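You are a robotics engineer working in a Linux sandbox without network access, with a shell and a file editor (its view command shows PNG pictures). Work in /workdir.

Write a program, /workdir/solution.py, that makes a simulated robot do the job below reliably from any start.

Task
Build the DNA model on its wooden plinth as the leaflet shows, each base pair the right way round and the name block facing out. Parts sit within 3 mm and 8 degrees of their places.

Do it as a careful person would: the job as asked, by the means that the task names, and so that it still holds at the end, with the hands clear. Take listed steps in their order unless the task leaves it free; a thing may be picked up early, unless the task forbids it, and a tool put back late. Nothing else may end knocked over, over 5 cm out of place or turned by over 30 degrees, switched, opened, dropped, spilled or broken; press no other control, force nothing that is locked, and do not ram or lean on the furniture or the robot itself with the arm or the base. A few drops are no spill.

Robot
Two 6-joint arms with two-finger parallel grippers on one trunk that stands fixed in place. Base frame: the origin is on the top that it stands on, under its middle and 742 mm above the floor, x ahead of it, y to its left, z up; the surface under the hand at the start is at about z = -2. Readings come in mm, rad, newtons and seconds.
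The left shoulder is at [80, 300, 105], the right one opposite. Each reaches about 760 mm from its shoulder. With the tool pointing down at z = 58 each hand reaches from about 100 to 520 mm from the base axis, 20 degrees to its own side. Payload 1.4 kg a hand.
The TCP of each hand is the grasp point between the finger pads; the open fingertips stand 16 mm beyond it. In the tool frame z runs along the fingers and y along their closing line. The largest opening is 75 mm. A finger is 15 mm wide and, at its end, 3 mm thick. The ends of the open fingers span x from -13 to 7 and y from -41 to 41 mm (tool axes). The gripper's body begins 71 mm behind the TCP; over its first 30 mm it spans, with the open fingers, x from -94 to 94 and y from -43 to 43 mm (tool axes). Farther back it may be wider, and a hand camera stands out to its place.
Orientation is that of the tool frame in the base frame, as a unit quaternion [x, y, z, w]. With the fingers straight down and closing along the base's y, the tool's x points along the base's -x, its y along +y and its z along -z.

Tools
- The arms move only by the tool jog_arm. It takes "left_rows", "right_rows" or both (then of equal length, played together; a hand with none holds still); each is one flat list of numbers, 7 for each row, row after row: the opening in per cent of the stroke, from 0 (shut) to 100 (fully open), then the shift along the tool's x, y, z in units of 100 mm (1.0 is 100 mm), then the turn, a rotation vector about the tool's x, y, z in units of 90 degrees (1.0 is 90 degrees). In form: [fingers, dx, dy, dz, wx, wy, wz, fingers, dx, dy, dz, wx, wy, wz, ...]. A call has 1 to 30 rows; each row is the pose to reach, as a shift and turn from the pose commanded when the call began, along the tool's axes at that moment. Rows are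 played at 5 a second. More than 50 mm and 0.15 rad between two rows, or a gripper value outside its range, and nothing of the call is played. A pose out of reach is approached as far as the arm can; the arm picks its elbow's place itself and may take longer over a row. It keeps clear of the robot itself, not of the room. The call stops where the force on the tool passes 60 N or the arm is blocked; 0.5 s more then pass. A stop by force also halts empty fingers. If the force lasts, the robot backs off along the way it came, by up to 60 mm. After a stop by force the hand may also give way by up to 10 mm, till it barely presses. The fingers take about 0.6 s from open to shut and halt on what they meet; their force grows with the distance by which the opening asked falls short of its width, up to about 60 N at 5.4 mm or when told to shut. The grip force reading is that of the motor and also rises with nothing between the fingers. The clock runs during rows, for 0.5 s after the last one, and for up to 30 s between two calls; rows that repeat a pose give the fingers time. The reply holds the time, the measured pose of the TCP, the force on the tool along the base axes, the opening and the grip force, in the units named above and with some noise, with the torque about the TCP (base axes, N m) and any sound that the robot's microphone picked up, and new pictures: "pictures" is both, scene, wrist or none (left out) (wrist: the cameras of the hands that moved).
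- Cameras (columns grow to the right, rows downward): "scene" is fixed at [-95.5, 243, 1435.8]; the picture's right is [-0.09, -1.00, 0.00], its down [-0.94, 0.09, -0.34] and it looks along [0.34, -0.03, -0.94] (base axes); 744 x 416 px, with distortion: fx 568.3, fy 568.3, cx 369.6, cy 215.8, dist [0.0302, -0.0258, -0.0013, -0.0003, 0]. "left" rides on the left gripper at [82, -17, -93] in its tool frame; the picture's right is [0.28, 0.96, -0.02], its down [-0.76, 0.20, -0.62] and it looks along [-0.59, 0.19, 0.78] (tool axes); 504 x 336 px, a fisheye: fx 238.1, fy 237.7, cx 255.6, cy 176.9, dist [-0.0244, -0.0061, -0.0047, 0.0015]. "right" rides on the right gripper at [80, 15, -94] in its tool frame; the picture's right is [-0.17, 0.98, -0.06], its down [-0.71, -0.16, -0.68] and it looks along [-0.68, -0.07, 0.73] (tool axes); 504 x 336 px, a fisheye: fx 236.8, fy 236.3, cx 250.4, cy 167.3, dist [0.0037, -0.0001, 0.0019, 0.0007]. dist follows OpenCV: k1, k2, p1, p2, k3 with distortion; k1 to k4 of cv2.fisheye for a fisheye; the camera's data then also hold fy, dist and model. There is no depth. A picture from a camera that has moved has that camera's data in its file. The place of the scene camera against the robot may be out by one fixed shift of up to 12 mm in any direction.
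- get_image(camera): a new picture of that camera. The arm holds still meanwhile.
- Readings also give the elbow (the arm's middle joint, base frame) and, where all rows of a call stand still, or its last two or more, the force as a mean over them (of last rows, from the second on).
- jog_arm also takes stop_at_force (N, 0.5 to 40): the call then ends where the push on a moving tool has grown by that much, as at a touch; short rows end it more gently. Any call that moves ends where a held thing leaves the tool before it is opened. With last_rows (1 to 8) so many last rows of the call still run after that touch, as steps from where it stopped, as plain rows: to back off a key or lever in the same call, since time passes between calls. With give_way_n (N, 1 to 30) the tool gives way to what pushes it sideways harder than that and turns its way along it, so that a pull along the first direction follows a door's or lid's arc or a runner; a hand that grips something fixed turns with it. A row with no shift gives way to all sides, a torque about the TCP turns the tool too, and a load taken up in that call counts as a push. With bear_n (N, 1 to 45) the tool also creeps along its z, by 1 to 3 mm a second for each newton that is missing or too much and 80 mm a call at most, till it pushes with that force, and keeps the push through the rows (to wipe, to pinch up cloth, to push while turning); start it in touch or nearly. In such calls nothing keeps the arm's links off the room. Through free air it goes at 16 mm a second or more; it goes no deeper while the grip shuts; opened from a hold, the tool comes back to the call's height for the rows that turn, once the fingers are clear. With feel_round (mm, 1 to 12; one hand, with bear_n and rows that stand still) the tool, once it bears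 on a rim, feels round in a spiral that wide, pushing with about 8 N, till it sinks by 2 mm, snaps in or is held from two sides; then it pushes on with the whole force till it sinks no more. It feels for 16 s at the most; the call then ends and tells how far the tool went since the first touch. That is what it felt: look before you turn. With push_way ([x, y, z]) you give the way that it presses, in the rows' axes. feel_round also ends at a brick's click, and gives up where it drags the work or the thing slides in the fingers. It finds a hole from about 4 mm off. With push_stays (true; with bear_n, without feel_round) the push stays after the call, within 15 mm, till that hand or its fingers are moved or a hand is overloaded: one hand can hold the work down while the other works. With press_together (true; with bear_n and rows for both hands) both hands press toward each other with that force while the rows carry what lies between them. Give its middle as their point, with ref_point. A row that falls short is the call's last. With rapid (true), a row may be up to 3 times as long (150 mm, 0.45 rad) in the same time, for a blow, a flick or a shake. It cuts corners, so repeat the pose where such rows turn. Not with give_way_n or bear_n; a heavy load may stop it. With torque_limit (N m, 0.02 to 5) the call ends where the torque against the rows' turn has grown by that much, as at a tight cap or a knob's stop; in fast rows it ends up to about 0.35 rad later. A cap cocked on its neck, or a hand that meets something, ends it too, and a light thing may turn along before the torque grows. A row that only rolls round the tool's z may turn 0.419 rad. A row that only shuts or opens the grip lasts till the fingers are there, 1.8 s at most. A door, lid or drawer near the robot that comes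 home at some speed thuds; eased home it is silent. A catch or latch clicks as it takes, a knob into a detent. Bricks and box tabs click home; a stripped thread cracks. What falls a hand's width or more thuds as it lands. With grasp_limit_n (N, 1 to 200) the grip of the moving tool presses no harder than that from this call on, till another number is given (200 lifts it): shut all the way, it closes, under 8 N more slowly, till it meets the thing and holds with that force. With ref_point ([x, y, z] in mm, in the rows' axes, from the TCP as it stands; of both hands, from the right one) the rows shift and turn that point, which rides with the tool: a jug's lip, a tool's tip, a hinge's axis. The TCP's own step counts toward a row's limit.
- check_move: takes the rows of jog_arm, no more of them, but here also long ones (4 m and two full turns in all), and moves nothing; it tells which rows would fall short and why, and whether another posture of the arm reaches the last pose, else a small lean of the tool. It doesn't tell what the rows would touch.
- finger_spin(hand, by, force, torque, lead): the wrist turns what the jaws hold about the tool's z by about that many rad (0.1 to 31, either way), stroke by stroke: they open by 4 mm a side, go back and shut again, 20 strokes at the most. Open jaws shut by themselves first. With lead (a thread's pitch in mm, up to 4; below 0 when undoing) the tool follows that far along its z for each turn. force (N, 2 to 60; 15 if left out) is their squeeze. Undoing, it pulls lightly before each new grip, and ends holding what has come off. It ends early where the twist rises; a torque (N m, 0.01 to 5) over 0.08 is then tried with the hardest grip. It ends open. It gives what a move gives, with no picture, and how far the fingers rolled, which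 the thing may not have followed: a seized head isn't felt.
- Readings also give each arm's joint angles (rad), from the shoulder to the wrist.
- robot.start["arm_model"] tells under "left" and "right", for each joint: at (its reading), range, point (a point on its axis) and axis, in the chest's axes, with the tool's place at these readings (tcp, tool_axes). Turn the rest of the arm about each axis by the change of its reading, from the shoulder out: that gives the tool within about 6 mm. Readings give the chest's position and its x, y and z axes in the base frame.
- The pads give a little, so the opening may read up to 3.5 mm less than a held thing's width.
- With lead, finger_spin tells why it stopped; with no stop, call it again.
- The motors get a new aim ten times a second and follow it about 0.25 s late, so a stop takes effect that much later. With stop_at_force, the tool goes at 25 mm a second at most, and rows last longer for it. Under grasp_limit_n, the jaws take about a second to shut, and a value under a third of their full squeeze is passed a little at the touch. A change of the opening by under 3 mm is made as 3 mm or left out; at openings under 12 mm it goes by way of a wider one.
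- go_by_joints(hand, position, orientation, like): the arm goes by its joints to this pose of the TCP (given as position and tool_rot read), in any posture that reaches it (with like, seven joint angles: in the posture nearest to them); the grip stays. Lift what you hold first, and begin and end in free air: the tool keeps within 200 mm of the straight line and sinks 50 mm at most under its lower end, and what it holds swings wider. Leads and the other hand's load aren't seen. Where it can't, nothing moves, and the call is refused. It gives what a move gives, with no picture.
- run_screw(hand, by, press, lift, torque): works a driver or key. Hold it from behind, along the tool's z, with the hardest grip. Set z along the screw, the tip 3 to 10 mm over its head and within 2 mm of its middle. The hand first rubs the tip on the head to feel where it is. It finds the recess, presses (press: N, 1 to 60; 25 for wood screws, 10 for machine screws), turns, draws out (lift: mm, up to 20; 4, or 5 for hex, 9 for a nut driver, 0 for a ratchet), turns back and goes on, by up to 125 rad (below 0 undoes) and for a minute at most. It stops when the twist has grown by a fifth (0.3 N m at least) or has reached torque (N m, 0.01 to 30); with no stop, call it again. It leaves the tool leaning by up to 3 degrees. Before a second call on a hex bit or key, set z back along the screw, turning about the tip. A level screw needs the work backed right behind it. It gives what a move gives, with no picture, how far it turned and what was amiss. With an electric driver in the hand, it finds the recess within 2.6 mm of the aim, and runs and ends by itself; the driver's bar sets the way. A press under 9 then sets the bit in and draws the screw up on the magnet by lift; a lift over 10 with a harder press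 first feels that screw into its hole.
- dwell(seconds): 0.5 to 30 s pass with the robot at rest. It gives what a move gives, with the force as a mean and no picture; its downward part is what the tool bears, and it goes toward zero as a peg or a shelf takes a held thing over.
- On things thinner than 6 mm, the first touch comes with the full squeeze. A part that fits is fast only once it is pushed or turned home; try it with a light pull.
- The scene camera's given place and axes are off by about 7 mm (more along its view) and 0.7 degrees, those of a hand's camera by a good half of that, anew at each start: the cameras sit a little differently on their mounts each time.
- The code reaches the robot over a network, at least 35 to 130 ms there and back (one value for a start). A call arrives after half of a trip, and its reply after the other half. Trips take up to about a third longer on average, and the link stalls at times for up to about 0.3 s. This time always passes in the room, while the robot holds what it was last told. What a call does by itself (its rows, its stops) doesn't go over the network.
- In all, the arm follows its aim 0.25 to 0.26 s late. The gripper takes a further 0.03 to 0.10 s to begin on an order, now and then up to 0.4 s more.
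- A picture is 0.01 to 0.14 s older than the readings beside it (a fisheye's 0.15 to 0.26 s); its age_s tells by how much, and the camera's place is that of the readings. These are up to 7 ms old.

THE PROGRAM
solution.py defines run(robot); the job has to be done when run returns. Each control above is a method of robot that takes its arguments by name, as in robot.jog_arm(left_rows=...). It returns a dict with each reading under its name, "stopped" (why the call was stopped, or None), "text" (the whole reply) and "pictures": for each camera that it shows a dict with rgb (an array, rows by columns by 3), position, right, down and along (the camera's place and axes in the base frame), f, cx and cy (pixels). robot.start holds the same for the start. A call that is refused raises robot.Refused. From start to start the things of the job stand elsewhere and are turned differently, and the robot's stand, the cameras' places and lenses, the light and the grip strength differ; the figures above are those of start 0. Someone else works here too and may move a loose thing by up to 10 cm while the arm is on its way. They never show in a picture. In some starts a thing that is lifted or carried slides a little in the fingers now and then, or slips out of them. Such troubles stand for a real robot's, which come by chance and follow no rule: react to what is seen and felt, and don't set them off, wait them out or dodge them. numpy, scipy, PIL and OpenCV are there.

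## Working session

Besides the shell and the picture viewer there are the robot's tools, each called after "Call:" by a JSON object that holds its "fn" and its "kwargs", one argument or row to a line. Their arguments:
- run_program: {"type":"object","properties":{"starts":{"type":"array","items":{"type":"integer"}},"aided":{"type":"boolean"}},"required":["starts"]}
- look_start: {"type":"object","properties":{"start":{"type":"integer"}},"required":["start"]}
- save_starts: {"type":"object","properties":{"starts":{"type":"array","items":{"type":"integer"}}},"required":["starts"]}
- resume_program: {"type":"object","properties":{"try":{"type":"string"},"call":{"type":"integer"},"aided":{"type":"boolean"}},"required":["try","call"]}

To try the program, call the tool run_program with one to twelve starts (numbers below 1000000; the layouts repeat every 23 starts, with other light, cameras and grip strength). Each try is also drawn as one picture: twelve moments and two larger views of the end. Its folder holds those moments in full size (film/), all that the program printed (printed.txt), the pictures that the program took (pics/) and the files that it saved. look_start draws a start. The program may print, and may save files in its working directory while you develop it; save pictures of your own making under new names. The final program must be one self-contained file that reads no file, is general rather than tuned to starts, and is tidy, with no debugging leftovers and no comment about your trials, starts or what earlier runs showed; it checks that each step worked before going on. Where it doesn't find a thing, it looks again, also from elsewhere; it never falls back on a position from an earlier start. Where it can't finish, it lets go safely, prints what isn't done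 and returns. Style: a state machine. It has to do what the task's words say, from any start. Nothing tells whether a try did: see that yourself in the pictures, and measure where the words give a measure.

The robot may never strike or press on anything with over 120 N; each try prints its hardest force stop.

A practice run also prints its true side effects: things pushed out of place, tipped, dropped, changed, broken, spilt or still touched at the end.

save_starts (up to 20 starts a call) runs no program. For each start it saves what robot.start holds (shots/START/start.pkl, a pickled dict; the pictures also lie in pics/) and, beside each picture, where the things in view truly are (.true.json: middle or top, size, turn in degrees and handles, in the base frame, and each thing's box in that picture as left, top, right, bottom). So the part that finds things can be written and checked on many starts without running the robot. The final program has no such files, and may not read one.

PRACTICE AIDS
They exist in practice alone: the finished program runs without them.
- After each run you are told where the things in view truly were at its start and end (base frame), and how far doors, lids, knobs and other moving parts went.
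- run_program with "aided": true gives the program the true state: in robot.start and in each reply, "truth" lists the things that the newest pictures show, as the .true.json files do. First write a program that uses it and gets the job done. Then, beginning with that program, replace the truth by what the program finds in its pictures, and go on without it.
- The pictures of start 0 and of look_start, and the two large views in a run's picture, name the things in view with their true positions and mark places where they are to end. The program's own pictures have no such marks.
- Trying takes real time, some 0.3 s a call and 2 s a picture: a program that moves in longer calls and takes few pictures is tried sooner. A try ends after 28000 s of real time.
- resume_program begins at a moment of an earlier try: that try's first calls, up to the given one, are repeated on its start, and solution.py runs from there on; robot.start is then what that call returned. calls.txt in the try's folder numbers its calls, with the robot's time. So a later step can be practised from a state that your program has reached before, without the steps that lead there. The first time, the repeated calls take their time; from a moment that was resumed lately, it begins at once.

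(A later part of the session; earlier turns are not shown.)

Call:
{"fn": "run_program", "kwargs": {
  "starts": [51,54,61,62,63,64],
  "aided": true
}}

```text
start 51: the program ran to its end; ended at 717 s after 360 calls; force stops 0; side effects: none; picture: runs/019_start51/film.png
truly, at the start (base frame, mm): model plinth middle [222.0, -231.0, 19.0], turned -94.0 degrees; name block middle [320.0, -634.0, 3.0], turned -146.0 degrees; backbone rung middle [333.0, -90.0, 6.0], turned 179.0 degrees; green and red base pair middle [218.0, -478.0, -2.0], turned 4.0 degrees; backbone rung middle [133.0, 183.0, 6.0], turned 61.0 degrees; green and red base pair middle [399.0, -439.0, -2.0], turned 175.0 degrees; backbone rung middle [224.0, 80.0, 6.0], turned 0.0 degrees; yellow and blue base pair middle [204.0, -339.0, -2.0], turned -21.0 degrees; backbone rung middle [54.0, -166.0, 6.0], turned -5.0 degrees; yellow and blue base pair middle [374.0, -494.0, -2.0], turned -45.0 degrees; backbone rung middle [424.0, -230.0, 6.0], turned 154.0 degrees; yellow and blue base pair middle [325.0, -344.0, -2.0], turned 159.0 degrees; backbone rung middle [507.0, -46.0, 6.0], turned -24.0 degrees; green and red base pair middle [433.0, -326.0, -2.0], turned 4.0 degrees; backbone rung middle [497.0, 115.0, 6.0], turned -23.0 degrees; green and red base pair middle [342.0, -396.0, -2.0], turned -7.0 degrees
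truly, at the end (base frame, mm): model plinth middle [222.0, -231.0, 19.0], turned -94.0 degrees; name block middle [172.0, -228.0, 23.0], turned -94.0 degrees; backbone rung middle [222.0, -231.0, 67.0], turned 103.0 degrees; green and red base pair middle [222.0, -230.0, 174.0], turned 138.0 degrees; backbone rung middle [223.0, -230.0, 120.0], turned 31.0 degrees; green and red base pair middle [222.0, -231.0, 51.0], turned -113.0 degrees; backbone rung middle [222.0, -231.0, 85.0], turned -41.0 degrees; yellow and blue base pair middle [223.0, -231.0, 121.0], turned -149.0 degrees; backbone rung middle [54.0, -166.0, 6.0], turned -5.0 degrees; yellow and blue base pair middle [222.0, -231.0, 104.0], turned -5.0 degrees; backbone rung middle [222.0, -231.0, 50.0], turned -113.0 degrees; yellow and blue base pair middle [223.0, -231.0, 86.0], turned -42.0 degrees; backbone rung middle [223.0, -231.0, 138.0], turned 66.0 degrees; green and red base pair middle [223.0, -231.0, 157.0], turned 102.0 degrees; backbone rung middle [223.0, -230.0, 155.0], turned -78.0 degrees; green and red base pair middle [222.0, -230.0, 69.0], turned 102.0 degrees
35 moves 15 setbacks; Not done: rung 9 is not in; base pair 9 is not in; cap is not in.

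start 54: the program ran to its end; ended at 777 s after 373 calls; force stops 0; side effects: none; picture: runs/019_start54/film.png
truly, at the start (base frame, mm): model plinth middle [306.0, 185.0, 19.0], turned 153.0 degrees; name block middle [281.0, -181.0, 3.0], turned -24.0 degrees; backbone rung middle [305.0, 586.0, 6.0], turned 7.0 degrees; green and red base pair middle [300.0, 35.0, -2.0], turned 157.0 degrees; backbone rung middle [237.0, 328.0, 6.0], turned -21.0 degrees; green and red base pair middle [112.0, -62.0, -2.0], turned 160.0 degrees; backbone rung middle [287.0, 445.0, 6.0], turned -7.0 degrees; yellow and blue base pair middle [220.0, 109.0, -2.0], turned -19.0 degrees; backbone rung middle [329.0, 695.0, 6.0], turned 62.0 degrees; yellow and blue base pair middle [448.0, -98.0, -2.0], turned -10.0 degrees; backbone rung middle [452.0, 349.0, 6.0], turned -27.0 degrees; yellow and blue base pair middle [222.0, -67.0, -2.0], turned 6.0 degrees; backbone rung middle [468.0, 407.0, 6.0], turned 166.0 degrees; green and red base pair middle [424.0, 108.0, -2.0], turned -6.0 degrees; backbone rung middle [608.0, 418.0, 6.0], turned 0.0 degrees; green and red base pair middle [406.0, 29.0, -2.0], turned -8.0 degrees
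truly, at the end (base frame, mm): model plinth middle [306.0, 185.0, 19.0], turned 153.0 degrees; name block middle [329.0, 230.0, 24.0], turned 153.0 degrees; backbone rung middle [306.0, 186.0, 122.0], turned -83.0 degrees; green and red base pair middle [306.0, 185.0, 52.0], turned 133.0 degrees; backbone rung middle [306.0, 185.0, 50.0], turned -47.0 degrees; green and red base pair middle [307.0, 186.0, 178.0], turned 24.0 degrees; backbone rung middle [306.0, 185.0, 86.0], turned -155.0 degrees; yellow and blue base pair middle [307.0, 186.0, 196.0], turned -119.0 degrees; backbone rung middle [307.0, 186.0, 140.0], turned -48.0 degrees; yellow and blue base pair middle [306.0, 186.0, 124.0], turned 96.0 degrees; backbone rung middle [306.0, 185.0, 68.0], turned -11.0 degrees; yellow and blue base pair middle [306.0, 185.0, 88.0], turned -155.0 degrees; backbone rung middle [307.0, 185.0, 104.0], turned 61.0 degrees; green and red base pair middle [306.0, 185.0, 70.0], turned -11.0 degrees; backbone rung middle [307.0, 186.0, 158.0], turned -11.0 degrees; green and red base pair middle [307.0, 186.0, 160.0], turned -12.0 degrees
26 moves 2 setbacks; The model is built.

start 61: the program ran to its end; ended at 339 s after 181 calls; force stops 0; side effects: none; picture: runs/019_start61/film.png
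truly, at the start (base frame, mm): model plinth middle [244.0, 171.0, 16.0], turned -86.0 degrees; name block middle [386.0, -198.0, 0.0], turned 15.0 degrees; green and red base pair middle [233.0, 23.0, -6.0], turned -169.0 degrees; backbone rung middle [279.0, 381.0, 3.0], turned -23.0 degrees; green and red base pair middle [248.0, -158.0, -6.0], turned 27.0 degrees; backbone rung middle [402.0, 666.0, 3.0], turned -122.0 degrees; yellow and blue base pair middle [366.0, -124.0, -6.0], turned -175.0 degrees; backbone rung middle [183.0, 588.0, 3.0], turned 119.0 degrees; yellow and blue base pair middle [381.0, 34.0, -6.0], turned -16.0 degrees; backbone rung middle [389.0, 145.0, 3.0], turned -61.0 degrees; yellow and blue base pair middle [332.0, 3.0, -6.0], turned 175.0 degrees; backbone rung middle [411.0, 337.0, 3.0], turned -114.0 degrees; green and red base pair middle [148.0, -46.0, -6.0], turned -3.0 degrees; backbone rung middle [516.0, 434.0, 3.0], turned 17.0 degrees; green and red base pair middle [376.0, -37.0, -6.0], turned 10.0 degrees; backbone rung middle [411.0, 542.0, 3.0], turned -13.0 degrees
truly, at the end (base frame, mm): model plinth middle [244.0, 171.0, 16.0], turned -86.0 degrees; name block middle [193.0, 167.0, 20.0], turned -86.0 degrees; backbone rung middle [245.0, 171.0, 101.0], turned 2.0 degrees; green and red base pair middle [244.0, 171.0, 48.0], turned -106.0 degrees; backbone rung middle [245.0, 171.0, 65.0], turned -70.0 degrees; green and red base pair middle [248.0, -158.0, -6.0], turned 27.0 degrees; backbone rung middle [402.0, 666.0, 3.0], turned -122.0 degrees; yellow and blue base pair middle [245.0, 171.0, 102.0], turned 2.0 degrees; backbone rung middle [183.0, 588.0, 3.0], turned 119.0 degrees; yellow and blue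 base pair middle [245.0, 170.0, 84.0], turned -34.0 degrees; backbone rung middle [244.0, 171.0, 47.0], turned -106.0 degrees; yellow and blue base pair middle [332.0, 3.0, -6.0], turned 175.0 degrees; backbone rung middle [245.0, 171.0, 83.0], turned 146.0 degrees; green and red base pair middle [148.0, -46.0, -6.0], turned -3.0 degrees; backbone rung middle [516.0, 434.0, 3.0], turned 17.0 degrees; green and red base pair middle [376.0, -37.0, -6.0], turned 10.0 degrees
21 moves 11 setbacks; Not done: rung 5 is not in; base pair 5 is not in; rung 6 is not in; b

start 62: the program ran to its end; ended at 833 s after 396 calls; force stops 0; side effects: none; picture: runs/019_start62/film.png
truly, at the start (base frame, mm): model plinth middle [276.0, 209.0, 26.0], turned -99.0 degrees; name block middle [427.0, -181.0, 9.0], turned 111.0 degrees; backbone rung middle [319.0, 330.0, 12.0], turned -4.0 degrees; green and red base pair middle [170.0, -103.0, 3.0], turned 126.0 degrees; backbone rung middle [324.0, 440.0, 12.0], turned -22.0 degrees; green and red base pair middle [392.0, -28.0, 3.0], turned 167.0 degrees; backbone rung middle [304.0, 560.0, 12.0], turned -77.0 degrees; yellow and blue base pair middle [259.0, 101.0, 3.0], turned -10.0 degrees; backbone rung middle [280.0, 691.0, 12.0], turned 139.0 degrees; yellow and blue base pair middle [309.0, -58.0, 3.0], turned 175.0 degrees; backbone rung middle [502.0, 329.0, 12.0], turned -45.0 degrees; yellow and blue base pair middle [277.0, 36.0, 3.0], turned 176.0 degrees; backbone rung middle [497.0, 424.0, 12.0], turned -15.0 degrees; green and red base pair middle [428.0, 69.0, 3.0], turned 180.0 degrees; backbone rung middle [549.0, 570.0, 12.0], turned 61.0 degrees; green and red base pair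 middle [392.0, 25.0, 3.0], turned -2.0 degrees
truly, at the end (base frame, mm): model plinth middle [276.0, 209.0, 26.0], turned -99.0 degrees; name block middle [220.0, 218.0, 31.0], turned -99.0 degrees; backbone rung middle [276.0, 209.0, 61.0], turned -119.0 degrees; green and red base pair middle [276.0, 209.0, 182.0], turned 98.0 degrees; backbone rung middle [276.0, 209.0, 81.0], turned -83.0 degrees; green and red base pair middle [276.0, 209.0, 162.0], turned -119.0 degrees; backbone rung middle [276.0, 209.0, 121.0], turned 170.0 degrees; yellow and blue base pair middle [276.0, 209.0, 102.0], turned -46.0 degrees; backbone rung middle [276.0, 209.0, 180.0], turned 97.0 degrees; yellow and blue base pair middle [277.0, 210.0, 222.0], turned -11.0 degrees; backbone rung middle [276.0, 209.0, 101.0], turned -46.0 degrees; yellow and blue base pair middle [276.0, 209.0, 122.0], turned -10.0 degrees; backbone rung middle [276.0, 209.0, 141.0], turned 25.0 degrees; green and red base pair middle [276.0, 209.0, 82.0], turned 97.0 degrees; backbone rung middle [277.0, 209.0, 200.0], turned -47.0 degrees; green and red base pair middle [277.0, 209.0, 202.0], turned 133.0 degrees
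27 moves 2 setbacks; The model is built.

start 63: the program ran to its end; ended at 795 s after 373 calls; force stops 0; side effects: none; picture: runs/019_start63/film.png
truly, at the start (base frame, mm): model plinth middle [256.0, 236.0, 20.0], turned -62.0 degrees; name block middle [419.0, -92.0, 3.0], turned 6.0 degrees; backbone rung middle [188.0, 342.0, 7.0], turned 3.0 degrees; green and red base pair middle [312.0, 2.0, -2.0], turned -177.0 degrees; backbone rung middle [176.0, 451.0, 7.0], turned 14.0 degrees; green and red base pair middle [94.0, 121.0, -2.0], turned 42.0 degrees; backbone rung middle [168.0, 538.0, 7.0], turned 12.0 degrees; yellow and blue base pair middle [400.0, -41.0, -2.0], turned -172.0 degrees; backbone rung middle [74.0, 667.0, 7.0], turned 168.0 degrees; yellow and blue base pair middle [398.0, 120.0, -2.0], turned 8.0 degrees; backbone rung middle [378.0, 314.0, 7.0], turned 116.0 degrees; yellow and blue base pair middle [357.0, 50.0, -2.0], turned 177.0 degrees; backbone rung middle [446.0, 443.0, 7.0], turned -178.0 degrees; green and red base pair middle [274.0, -140.0, -2.0], turned 0.0 degrees; backbone rung middle [387.0, 524.0, 7.0], turned 14.0 degrees; green and red base pair middle [255.0, 87.0, -2.0], turned -15.0 degrees
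truly, at the end (base frame, mm): model plinth middle [256.0, 236.0, 20.0], turned -62.0 degrees; name block middle [208.0, 211.0, 25.0], turned -61.0 degrees; backbone rung middle [256.0, 236.0, 73.0], turned -45.0 degrees; green and red base pair middle [257.0, 236.0, 150.0], turned -81.0 degrees; backbone rung middle [256.0, 236.0, 92.0], turned -10.0 degrees; green and red base pair middle [256.0, 236.0, 74.0], turned 135.0 degrees; backbone rung middle [256.0, 236.0, 130.0], turned -118.0 degrees; yellow and blue base pair middle [257.0, 237.0, 207.0], turned 27.0 degrees; backbone rung middle [257.0, 236.0, 168.0], turned -45.0 degrees; yellow and blue base pair middle [256.0, 236.0, 93.0], turned -10.0 degrees; backbone rung middle [256.0, 236.0, 54.0], turned 99.0 degrees; yellow and blue base pair middle [257.0, 236.0, 131.0], turned -118.0 degrees; backbone rung middle [256.0, 236.0, 111.0], turned -154.0 degrees; green and red base pair middle [257.0, 237.0, 188.0], turned 171.0 degrees; backbone rung middle [256.0, 236.0, 149.0], turned -81.0 degrees; green and red base pair middle [256.0, 236.0, 55.0], turned -82.0 degrees
25 moves 1 setbacks; The model is built.

start 64: the program ran to its end; ended at 739 s after 353 calls; force stops 0; side effects: none; picture: runs/019_start64/film.png
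truly, at the start (base frame, mm): model plinth middle [328.0, -108.0, 20.0], turned -88.0 degrees; name block middle [464.0, -427.0, 3.0], turned 27.0 degrees; backbone rung middle [184.0, 10.0, 6.0], turned -70.0 degrees; green and red base pair middle [176.0, -277.0, -2.0], turned 9.0 degrees; backbone rung middle [474.0, -60.0, 6.0], turned 155.0 degrees; green and red base pair middle [172.0, -216.0, -2.0], turned 2.0 degrees; backbone rung middle [321.0, 13.0, 6.0], turned 172.0 degrees; yellow and blue base pair middle [501.0, -353.0, -2.0], turned -172.0 degrees; backbone rung middle [333.0, 365.0, 6.0], turned -84.0 degrees; yellow and blue base pair middle [439.0, -217.0, -2.0], turned -126.0 degrees; backbone rung middle [462.0, 43.0, 6.0], turned -3.0 degrees; yellow and blue base pair middle [237.0, -399.0, -2.0], turned -180.0 degrees; backbone rung middle [368.0, 162.0, 6.0], turned 31.0 degrees; green and red base pair middle [295.0, -235.0, -2.0], turned 174.0 degrees; backbone rung middle [187.0, 204.0, 6.0], turned 178.0 degrees; green and red base pair middle [402.0, -390.0, -2.0], turned 3.0 degrees
truly, at the end (base frame, mm): model plinth middle [328.0, -108.0, 20.0], turned -88.0 degrees; name block middle [273.0, -111.0, 25.0], turned -88.0 degrees; backbone rung middle [328.0, -108.0, 72.0], turned -72.0 degrees; green and red base pair middle [329.0, -108.0, 187.0], turned 144.0 degrees; backbone rung middle [328.0, -109.0, 91.0], turned 144.0 degrees; green and red base pair middle [328.0, -109.0, 74.0], turned 108.0 degrees; backbone rung middle [328.0, -109.0, 53.0], turned 72.0 degrees; yellow and blue base pair middle [328.0, -108.0, 207.0], turned 0.0 degrees; backbone rung middle [328.0, -108.0, 186.0], turned 144.0 degrees; yellow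 and blue base pair middle [328.0, -108.0, 93.0], turned -36.0 degrees; backbone rung middle [328.0, -109.0, 110.0], turned 0.0 degrees; yellow and blue base pair middle [328.0, -109.0, 130.0], turned -144.0 degrees; backbone rung middle [328.0, -109.0, 129.0], turned 36.0 degrees; green and red base pair middle [328.0, -109.0, 55.0], turned -108.0 degrees; backbone rung middle [329.0, -109.0, 148.0], turned 72.0 degrees; green and red base pair middle [329.0, -108.0, 168.0], turned 108.0 degrees
23 moves 1 setbacks; The model is built.
```

```bash
cd /workdir && sh dev/keep.sh; ls runs | tail -20; wc -l src/*.py; cat dev/keep.sh
```

```text
019
015_start20
016_start46
016_start47
016_start48
016_start50
017_start51
017_start53
017_start54
017_start55
017_start57
017_start58
017_start59
017_start60
018_start51
019_start51
019_start54
019_start61
019_start62
019_start63
019_start64
    90 src/a_geometry.py
   154 src/b_solids.py
   109 src/c_kit.py
   231 src/d_view.py
    84 src/f_kinematics.py
   105 src/g_arm.py
   292 src/h_world.py
   232 src/i_look.py
   139 src/j_leaflet.py
   170 src/k_room.py
   188 src/l_plan.py
   179 src/m_skills.py
   437 src/n_machine.py
  2410 total
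cd /workdir; n=$(ls runs | tail -1 | cut -d_ -f1); for d in runs/${n}_*; do cp -n solution.py $d/; done; echo $n
```

```bash
cd /workdir && cat src/k_room.py src/l_plan.py
```

```text
# ---------------------------------------------------------------------------
# Room to move
# ---------------------------------------------------------------------------


def string(start, end, radius, count):
    """Balls (x, y, z, radius) from one point to another; the points may be arrays of points."""
    shares = np.linspace(0, 1, count)[:, None]
    points = np.asarray(start, float)[..., None, :] * (1 - shares) + np.asarray(end)[..., None, :] * shares
    return np.concatenate([points, np.full(points.shape[:-1] + (1,), float(radius))], -1)


MAST = Shape([(lathe((58, 0), (58, 50), (48, 85), (34, 120)), BLACK), (rod((0, 0, 100), (-130, 0, 600), 27), BLACK)])
ARM_FOOT = Shape([(box(-45, 45, -105, 105, 0, 22), BLACK), (lathe((52, 0), (58, 135)), BLACK)])
WHOLE_HELIX = Shape([(lathe((66, PLINTH_HUB), (66, 235)), PURPLE)])
GRIPPER_BODY = np.vstack([string((x, -33, -80), (x, 33, -80), 19, 4) for x in (-14, -34, -54, -74)]
                         + [string((-44, 0, -110), (-44, 0, -166), 38, 3)])


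def hand_beads(hand, gap, spacing):
    """Balls that cover the gripper and its camera, in the jaws' frame."""
    camera = hand.camera.local[:3, 3]
    return np.vstack([GRIPPER_BODY, string((-10, 0, -118), camera - 12 * UP, 14, 5),
                      np.r_[camera + (6, 0, -10), 25]]
                     + [FINGERS[side].beads(spacing) + (0, side * gap / 2, 0, 0) for side in FINGERS])


def carried(T, beads):
    radii = np.broadcast_to(beads[:, 3:], T.shape[:-2] + (len(beads), 1))
    return np.concatenate([apply(T, beads[:, :3]), radii], -1)


def arm_beads(hand, postures, riders):
    """Balls that cover the arm in each posture, with those that ride on its jaws."""
    T, points, axes = hand.chain(postures)
    _, shoulder, elbow, wrist, centre, _ = np.moveaxis(points, -2, 0)
    along = unit(wrist - elbow)
    crook = elbow + 14 * along + 58 * np.cross(along, axes[..., 2, :])
    return np.concatenate([string(0.35 * shoulder + 0.65 * elbow, elbow, 50, 4), string(crook, wrist, 44, 9),
                           string(wrist, centre - 45 * axes[..., 4, :], 40, 3), carried(T, riders)], -2)


class Room:
    """All that one hand has to keep clear of."""

    def __init__(self, world, hand, ignore=None, other_at_rest=False, model_built=False):
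        self.hand, self.floor = hand, world.floor
        self.things = [(part.shape, part.pose(), world.size) for part in world.parts
                       if part is not ignore and part.parent is not hand.jaws]
        self.things += [(MAST, np.eye(4), 1.0)]
        self.things += [(ARM_FOOT, shift(*each.arm.kin.base[:2]), 1.0) for each in world.hands]
        if world.leaflet:
            self.things.append((BOARD, world.leaflet[0] @ shift(-10), world.leaflet[1]))
        if model_built and world.plinth:
            self.things.append((WHOLE_HELIX, world.plinth.pose(), world.size))
        self.peak = max((world.top_of(part)[:3, 3] for part in world.parts
                         if part.parent is world.plinth and part.kind is not BLOCK),
                        key=lambda top: top[2], default=-99 * UP)
        other = world.other(hand)
        self.other = arm_beads(other, other.rest if other_at_rest else other.arm.read,
                               hand_beads(other, other.arm.gap, 40))

    def clearance(self, beads, enough):
        """For each row of balls, the least gap to any thing, up to what is enough."""
        least = np.full(len(beads), float(enough))
        rows, flat = np.repeat(np.arange(len(beads)), beads.shape[1]), beads.reshape(-1, 4)
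        low, high = (flat[:, :3] - flat[:, 3:]).min(0), (flat[:, :3] + flat[:, 3:]).max(0)
        for shape, T, size in self.things:
            if np.linalg.norm(T[:3, 3] - T[:3, 3].clip(low, high)) > shape.reach * size + enough:
                continue
            local = apply(inverse(T), flat[:, :3]) / size
            outside = np.linalg.norm(local - local.clip(shape.low, shape.high), axis=1)
            near = np.flatnonzero(outside * size - flat[:, 3] < least[rows])
            if len(near):
                gaps = np.maximum(shape.distance(local[near]), outside[near] - 1e3 * (outside[near] == 0))
                np.minimum.at(least, rows[near], gaps * size - flat[near, 3])
        gaps = (cdist(flat[:, :3], self.other[:, :3]) - self.other[:, 3]).min(1) - flat[:, 3]
        return np.minimum(least, gaps.reshape(beads.shape[:2]).min(1) - 25)

    def headroom(self, beads):
        return (beads[..., 2] - beads[..., 3]).min(-1) - self.floor

    def berth(self, beads):
        """The gap to a wide column round the helix, which the least touch may topple."""
        outside = np.linalg.norm(beads[..., :2] - self.peak[:2], axis=-1) - 88
        return (np.maximum(outside, beads[..., 2] - self.peak[2]) - beads[..., 3]).min(-1)

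    def gaps(self, postures, riders, enough):
        """For each posture: the clearance, the height over any part that may lie unseen, and the berth."""
        beads = arm_beads(self.hand, postures, riders)
        return np.c_[self.clearance(beads, enough), self.headroom(beads) - 22, self.berth(beads)]


class Route:
    """Seeks a smooth way for an arm to a goal posture.

    A way is a Bezier curve in bearing, radius, height and the share of the hand's turn.
    """

    MARGIN = 18.0
    LOWEST, HIGHEST = (-2.4, 20, 0, 0), (2.4, 680, 520, 1)

    def __init__(self, room, goal, riders):
        self.room, self.hand, self.riders = room, room.hand, riders
        self.ends = np.array([self.hand.arm.aim, goal])
        jaws = self.hand.chain(self.ends)[0]
        x, y = (jaws[:, :2, 3] - self.hand.arm.kin.base[:2]).T
        self.start, self.end = np.c_[np.arctan2(y, x), np.hypot(x, y), jaws[:, 2, 3], (0, 1)]
        self.attitude, change = jaws[0, :3, :3], jaws[1, :3, :3] @ jaws[0, :3, :3].T
        by_joints = np.diff(self.ends[:, 0] - self.ends[:, 5])[0]
        yaw = np.arctan2(change[1, 0] - change[0, 1], change[0, 0] + change[1, 1])
        self.yaw = by_joints + wrap(yaw - by_joints)
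        self.tilt = rotation_vector(about(2, -self.yaw) @ change)
        self.gaps_at_ends = room.gaps(self.ends, riders, self.MARGIN)

    def curve(self, handles):
        """Points along a curve at even distances, and those distances."""
        t = np.linspace(0, 1, 100)[:, None]
        fine = ((1 - t) ** 3 * self.start + t ** 3 * self.end
                + 3 * t * (1 - t) * ((1 - t) * handles[0] + t * handles[1]))
        steps = np.diff(fine, axis=0) * (1, 1, 1, 100 * (abs(self.yaw) + np.linalg.norm(self.tilt)))
        steps[:, 0] *= fine[1:, 1]
        gone = np.r_[0, np.cumsum(np.linalg.norm(steps, axis=1) + 1e-6)]
        marks = np.linspace(0, gone[-1], int(gone[-1] / 15) + 2)
        return np.array([np.interp(marks, gone, column) for column in fine.T]), marks

    def postures(self, bearing, radius, z, share):
        kin = self.hand.arm.kin
        R = about(2, self.yaw * share) @ Rotation.from_rotvec(np.outer(share, self.tilt)).as_matrix()
        p = np.c_[kin.base[0] + radius * np.cos(bearing), kin.base[1] + radius * np.sin(bearing), z]
        return self.hand.posture_for(poses(R @ self.attitude, p))[0].clip(
            np.minimum(kin.low + 0.04, self.ends.min(0)), np.maximum(kin.high - 0.04, self.ends.max(0)))

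    def weigh(self, handles, to_beat):
        """A way's cost, whether it is safe, and its postures. Short, low and roomy ways are cheap."""
        points, marks = self.curve(handles)
        cost = marks[-1] * (1 + points[2].mean() / 200)
        if cost > to_beat:
            return np.inf, False, None
        postures = self.postures(*points)
        if np.abs(np.diff(postures, axis=0)).max() > 0.5 or postures[:, 2].min() < 0.1:
            return np.inf, False, None
        from_ends = np.array([marks, marks[::-1]])[..., None]
        wanted = (self.gaps_at_ends[:, None] + from_ends * (0.3, 0.3, 0.1)).min(0).clip(None, self.MARGIN)
        lack = (wanted - self.room.gaps(postures, self.riders, self.MARGIN)).clip(0)
        return cost + (lack ** 2).sum(0) @ (10, 10, 2), (lack <= 1 + 0.3 * wanted.clip(0))[:, :2].all(), postures

    def find(self):
        """The postures of the best way found, or None."""
        chance = np.random.default_rng(0)
        handles = self.start + np.c_[[1 / 3, 2 / 3]] * (self.end - self.start)
        least, safe, postures = self.weigh(handles, np.inf)
        for trial in range(700):
            if safe and trial >= 90:
                break
            stir = chance.normal(0, (0.2, 70, 60, 0.4), (2, 4))
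            if trial < 30 or (trial % 2 and not safe):
                detour = stir + (0, chance.normal(-50, 160), chance.exponential(150), 0)
                tried = self.start + np.sort(chance.uniform(-0.4, 1.4, (2, 1)).clip(0, 1), 0) * (self.end - self.start)
                tried += chance.uniform() * detour
            else:
                tried = handles + chance.uniform(0.1, 0.7) * stir
            tried = tried.clip(self.LOWEST, self.HIGHEST)
            outcome = self.weigh(tried, least if safe else np.inf)
            if (not outcome[1], outcome[0]) < (not safe, least):
                handles, (least, safe, postures) = tried, outcome
        DEBUG("route", trial, np.r_[self.gaps_at_ends[:, 2], self.room.gaps(postures, self.riders, 18).min(0)].round()) if postures is not None and (trial > 90 or self.room.gaps(postures, self.riders, 18)[:, 2].min() < min(16, *self.gaps_at_ends[:, 2]) - 8) else 0
        return [*postures[1:-1], self.ends[1]] if safe else None


# ---------------------------------------------------------------------------
# Choosing the part, the hand and the grip
# ---------------------------------------------------------------------------

LEANS = np.arange(-45, 46, 5) * DEG
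JAW_PLAY, MOST_ROLL = 13.0, 1.93
PICK_HOVER, SEAT_HOVER = 34.0, 18.0


def grips_of(kind, size):
    """The jaws' poses on a part, for each of its turns and each lean about the closing line."""
    turns = about(2, np.array(list(kind.grips))[:, None] * DEG)
    grips = poses(turns @ DOWN[:3, :3] @ about(1, LEANS), np.zeros(3)) @ shift(z=-12)
    lowest = apply(grips, FINGERS[1].corners[:8])[..., 2].min(-1)
    grips[..., 2, 3] += kind.tip_height * size - lowest
    return grips


def sized(T, size):
    return pose(T, T[:3, 3] * size)


def seat_of(world, step):
    """Where a step's part has to go on the model as it truly stands, eased toward its ideal place."""
    place = world.plinth.pose() @ sized(step.place, world.size)
    if step.under is None:
        return place
    seat = step.under.part.pose() @ sized(inverse(step.under.place) @ step.place, world.size)
    play = spread((0.6, 0.6, 0), (0, 0, 1))
    return seat @ from_twist((0.5 * to_twist(inverse(seat) @ place)).clip(-play, play))


class Move:
    """A hand takes a part with a grip, to a step's seat or else to a spot on the table."""

    def __init__(self, hand, part, grip, width, twin_turn, step=None, spot=None):
        self.hand, self.part, self.grip, self.width = hand, part, grip, width
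        self.twin_turn, self.step, self.spot = twin_turn, step, spot
        self.attempts = 0


class Planner:
    """Weighs the ways to get on with a step. Costs are arrays over a part's grips."""

    RELAY_COST = 5.0

    def __init__(self, world):
        self.world = world

    def costs(self, hand, kind, place, rise, hover, **room):
        """What it costs to have the open jaws on a part at a place, from rise up to hover above it."""
        size, room = self.world.size, Room(self.world, hand, other_at_rest=True, **room)
        places = np.array([shift(z=z) @ place for z in (2.0, rise, hover)])[:, None, None]
        postures, leans = hand.reach(places, grips_of(kind, size))
        costs = (leans[1] / (2 * DEG)) ** 2 + (leans[2] / (15 * DEG)) ** 2
        costs += (LEANS / DEG / (20 if kind is BLOCK else 35)) ** 2
        costs += 0.2 * postures[1, ..., 5] ** 2 + 2 * (1.1 - postures[1, ..., 2]).clip(0)
        costs += 5 * hand.bad_luck(places[1] @ grips_of(kind, size))
        costs[(leans[:2].max(0) > 14.5 * DEG) | (np.abs(postures[..., 5]).max(0) > MOST_ROLL)] = np.inf
        for row, width in enumerate(kind.grips.values()):
            able = np.flatnonzero(costs[row] < np.inf)
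            if len(able):
                beads = arm_beads(hand, postures[::2, row, able].reshape(-1, 6),
                                  hand_beads(hand, width * size + JAW_PLAY, 7))
                beads[..., 3] += 5 * (beads[..., 3] > 0)
                gap = room.clearance(beads, 7).reshape(2, -1).min(0)
                blocked = (gap < 1.5) | (room.headroom(beads[:len(able)]) < 1.0)
                costs[row, able] += np.where(blocked, np.inf, (7 - gap) / 3)
        return costs

    def pick_costs(self, hand, part, place=None, **room):
        place = part.pose() if place is None else place
        return self.costs(hand, part.kind, place, 0.0, PICK_HOVER, ignore=part, **room)

    @staticmethod
    def twins(kind):
        """By how many of its grips' turns a part may be turned without it mattering."""
        turns = np.array(list(kind.grips)) * DEG
        return np.flatnonzero(np.abs(wrap(turns, kind.fit_symmetry)) < 0.01)

    def join(self, hand, part, pick, put, **goal):
        """The cost and the move for the best grip, given the costs at its two ends."""
        kind, twins = part.kind, self.twins(part.kind)
        costs = np.array([pick + np.roll(put, twin, axis=0) for twin in twins])
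        twin, row, lean = np.unravel_index(costs.argmin(), costs.shape)
        width = list(kind.grips.values())[row] * self.world.size
        return costs.min(), Move(hand, part, grips_of(kind, self.world.size)[row, lean], width,
                                 list(kind.grips)[twins[twin]] * DEG, **goal)

    def hemmed_in(self):
        """The loose parts that no hand could take once the helix stands."""
        world = self.world
        return [part for part in world.parts if part.parent is world.table and part.kind.grips
                and not any(self.pick_costs(hand, part, model_built=True).min() < 6 for hand in world.hands)]

    def spots(self, part, hands):
        """Free poses for a part on the table, the best for these hands first."""
        world = self.world
        places = np.mgrid[120:560:20, -700:701:20].reshape(2, -1).T
        reach = cdist(places, [hand.arm.kin.base[:2] for hand in hands])
        fit = (world.is_table(places) & (np.abs(reach - 350) < 190).all(1)
               & (np.linalg.norm(places - world.plinth.pose()[:2, 3], axis=1) > 140))
        places, yaws = np.c_[places[fit], np.full(fit.sum(), world.floor)], np.arange(0, 360, 30) * DEG
        spots = poses(about(2, yaws), places[:, None]).reshape(-1, 4, 4)
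        beads = np.vstack([part.shape.beads(14) * world.size, (0, 0, 8, 22)])
        gap = Room(world, hands[0], part, other_at_rest=True).clearance(carried(spots, beads), 25)
        costs = np.repeat((((reach[fit] - 350) / 100) ** 2).sum(1), len(yaws)) - gap / 5
        costs += np.linalg.norm(spots[:, :3, 3] - part.pose()[:3, 3], axis=1) / 300
        costs += np.random.default_rng(part.relays).exponential(1.5, len(costs))
        return [spots[k] for k in np.argsort(costs) if gap[k] > 8]

    def relay(self, part, picks, seats):
        """The best move to a spot from which the part can be taken on; picks and seats are by hand."""
        options = [(np.inf, None)]
        routes = sorted(((picks[a].min() + seats[b].min(), a, b) for a in picks for b in seats),
                        key=lambda route: route[0])
        for least, first, second in routes:
            if least + 1 >= min(option[0] for option in options):
                break
            for count, spot in enumerate(self.spots(part, (first, second))[:120]):
                onward = self.pick_costs(second, part, spot, model_built=True)
                cost, move = self.join(first, part, picks[first], self.pick_costs(first, part, spot), spot=spot)
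                options.append((cost + self.join(second, part, onward, seats[second])[0], move))
                if min(option[0] for option in options) < least + 0.5 + count / 6:
                    break
        return min(options, key=lambda option: option[0])

    def refuge(self, hand, part):
        """A spot where a hand can stand the part that it holds."""
        room, fingers = Room(self.world, hand), hand_beads(hand, hand.arm.gap + JAW_PLAY, 7)
        for spot in self.spots(part, [hand])[:400]:
            postures, leans = hand.reach(np.array([spot, shift(z=PICK_HOVER) @ spot]), inverse(part.local))
            if (leans.max() < 4 * DEG and np.abs(postures[:, 5]).max() < MOST_ROLL
                    and room.clearance(arm_beads(hand, postures, fingers), 16).min() > 15):
                return spot
        raise Setback("there is no free spot for the %s" % part.kind.name)

    def thumb(self, step, part, force):
        """The move that presses the top of a part with a finger's outer face."""
        options = []
        ends = np.array([self.world.top_of(part, above) for above in (-6, PICK_HOVER)])
        for hand in self.world.hands:
            arm, room = hand.arm, Room(self.world, hand, part, other_at_rest=True)
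            for side, yaw in itertools.product(FINGERS, np.arange(0, 360, 10) * DEG):
                grip = turn(z=yaw) @ DOWN @ turn(x=side * 80 * DEG) @ shift(3, -5 * side, -3)
                postures, leans = hand.reach(ends, grip)
                strain = arm.bearing_down(postures[0], force)
                if leans.max() > DEG or arm.kin.slack(postures[0] + strain) < 0.05:
                    continue
                beads = arm_beads(hand, postures, hand_beads(hand, 0.0, 7))
                gap = min(room.clearance(beads[:, beads[0, :, 3] > 0], 25).min(), room.headroom(beads).min(),
                          4 * room.clearance(beads, 8).min())
                if gap > 5:
                    reach = np.linalg.norm(ends[0, :2, 3] - arm.kin.base[:2])
                    cost = reach / 30 + 3 * postures[0, 5] ** 2 + 15 * np.linalg.norm(strain) - gap
                    options.append((cost + 10 * hand.bad_luck(ends[0] @ grip), Move(hand, part, grip, 0.0, 0.0, step)))
        if not options:
            raise Setback("no hand can press the %s" % part.kind.name)
        DEBUG("thumb", len(options), min(option[0] for option in options))
        return min(options, key=lambda option: option[0])[1]

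    def clear_away(self, part):
        picks = {hand: self.pick_costs(hand, part) for hand in self.world.hands}
        return self.relay(part, picks, {hand: np.zeros_like(picks[hand]) for hand in picks})[1]

    def supply(self, step, parts):
        """The best move of one of the parts to the step's seat, or toward it; or None."""
        world, seat = self.world, seat_of(self.world, step)
        entry = step.entry * world.size
        seats = {hand: self.costs(hand, step.kind, seat, entry - 2, entry + SEAT_HOVER) for hand in world.hands}
        picks = {part: {hand: self.pick_costs(hand, part) for hand in world.hands} for part in parts}
        for part, hand in itertools.product(parts, world.hands):
            picks[part][hand] += np.linalg.norm((part.pose() - seat)[:2, 3]) / 300 + 2 / (1 + part.sightings)
        best = min((self.join(hand, part, picks[part][hand], seats[hand], step=step)
                    for part in parts for hand in world.hands if part.turn_known),
                   key=lambda option: option[0], default=(np.inf, None))
        ideal = min(costs.min() for costs in seats.values())
        for part in sorted(parts, key=lambda part: min(costs.min() for costs in picks[part].values())):
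            surcharge = self.RELAY_COST * (1 + 3 * part.relays)
            if ideal + min(costs.min() for costs in picks[part].values()) + surcharge + 2 < best[0]:
                cost, move = self.relay(part, picks[part], seats)
                if cost + surcharge < best[0]:
                    DEBUG("relay cost", cost, "direct", best[0], "ideal", ideal)
                    return move
        DEBUG("direct cost", best[0], "ideal", ideal)
        return best[1] if best[0] < np.inf else None
```

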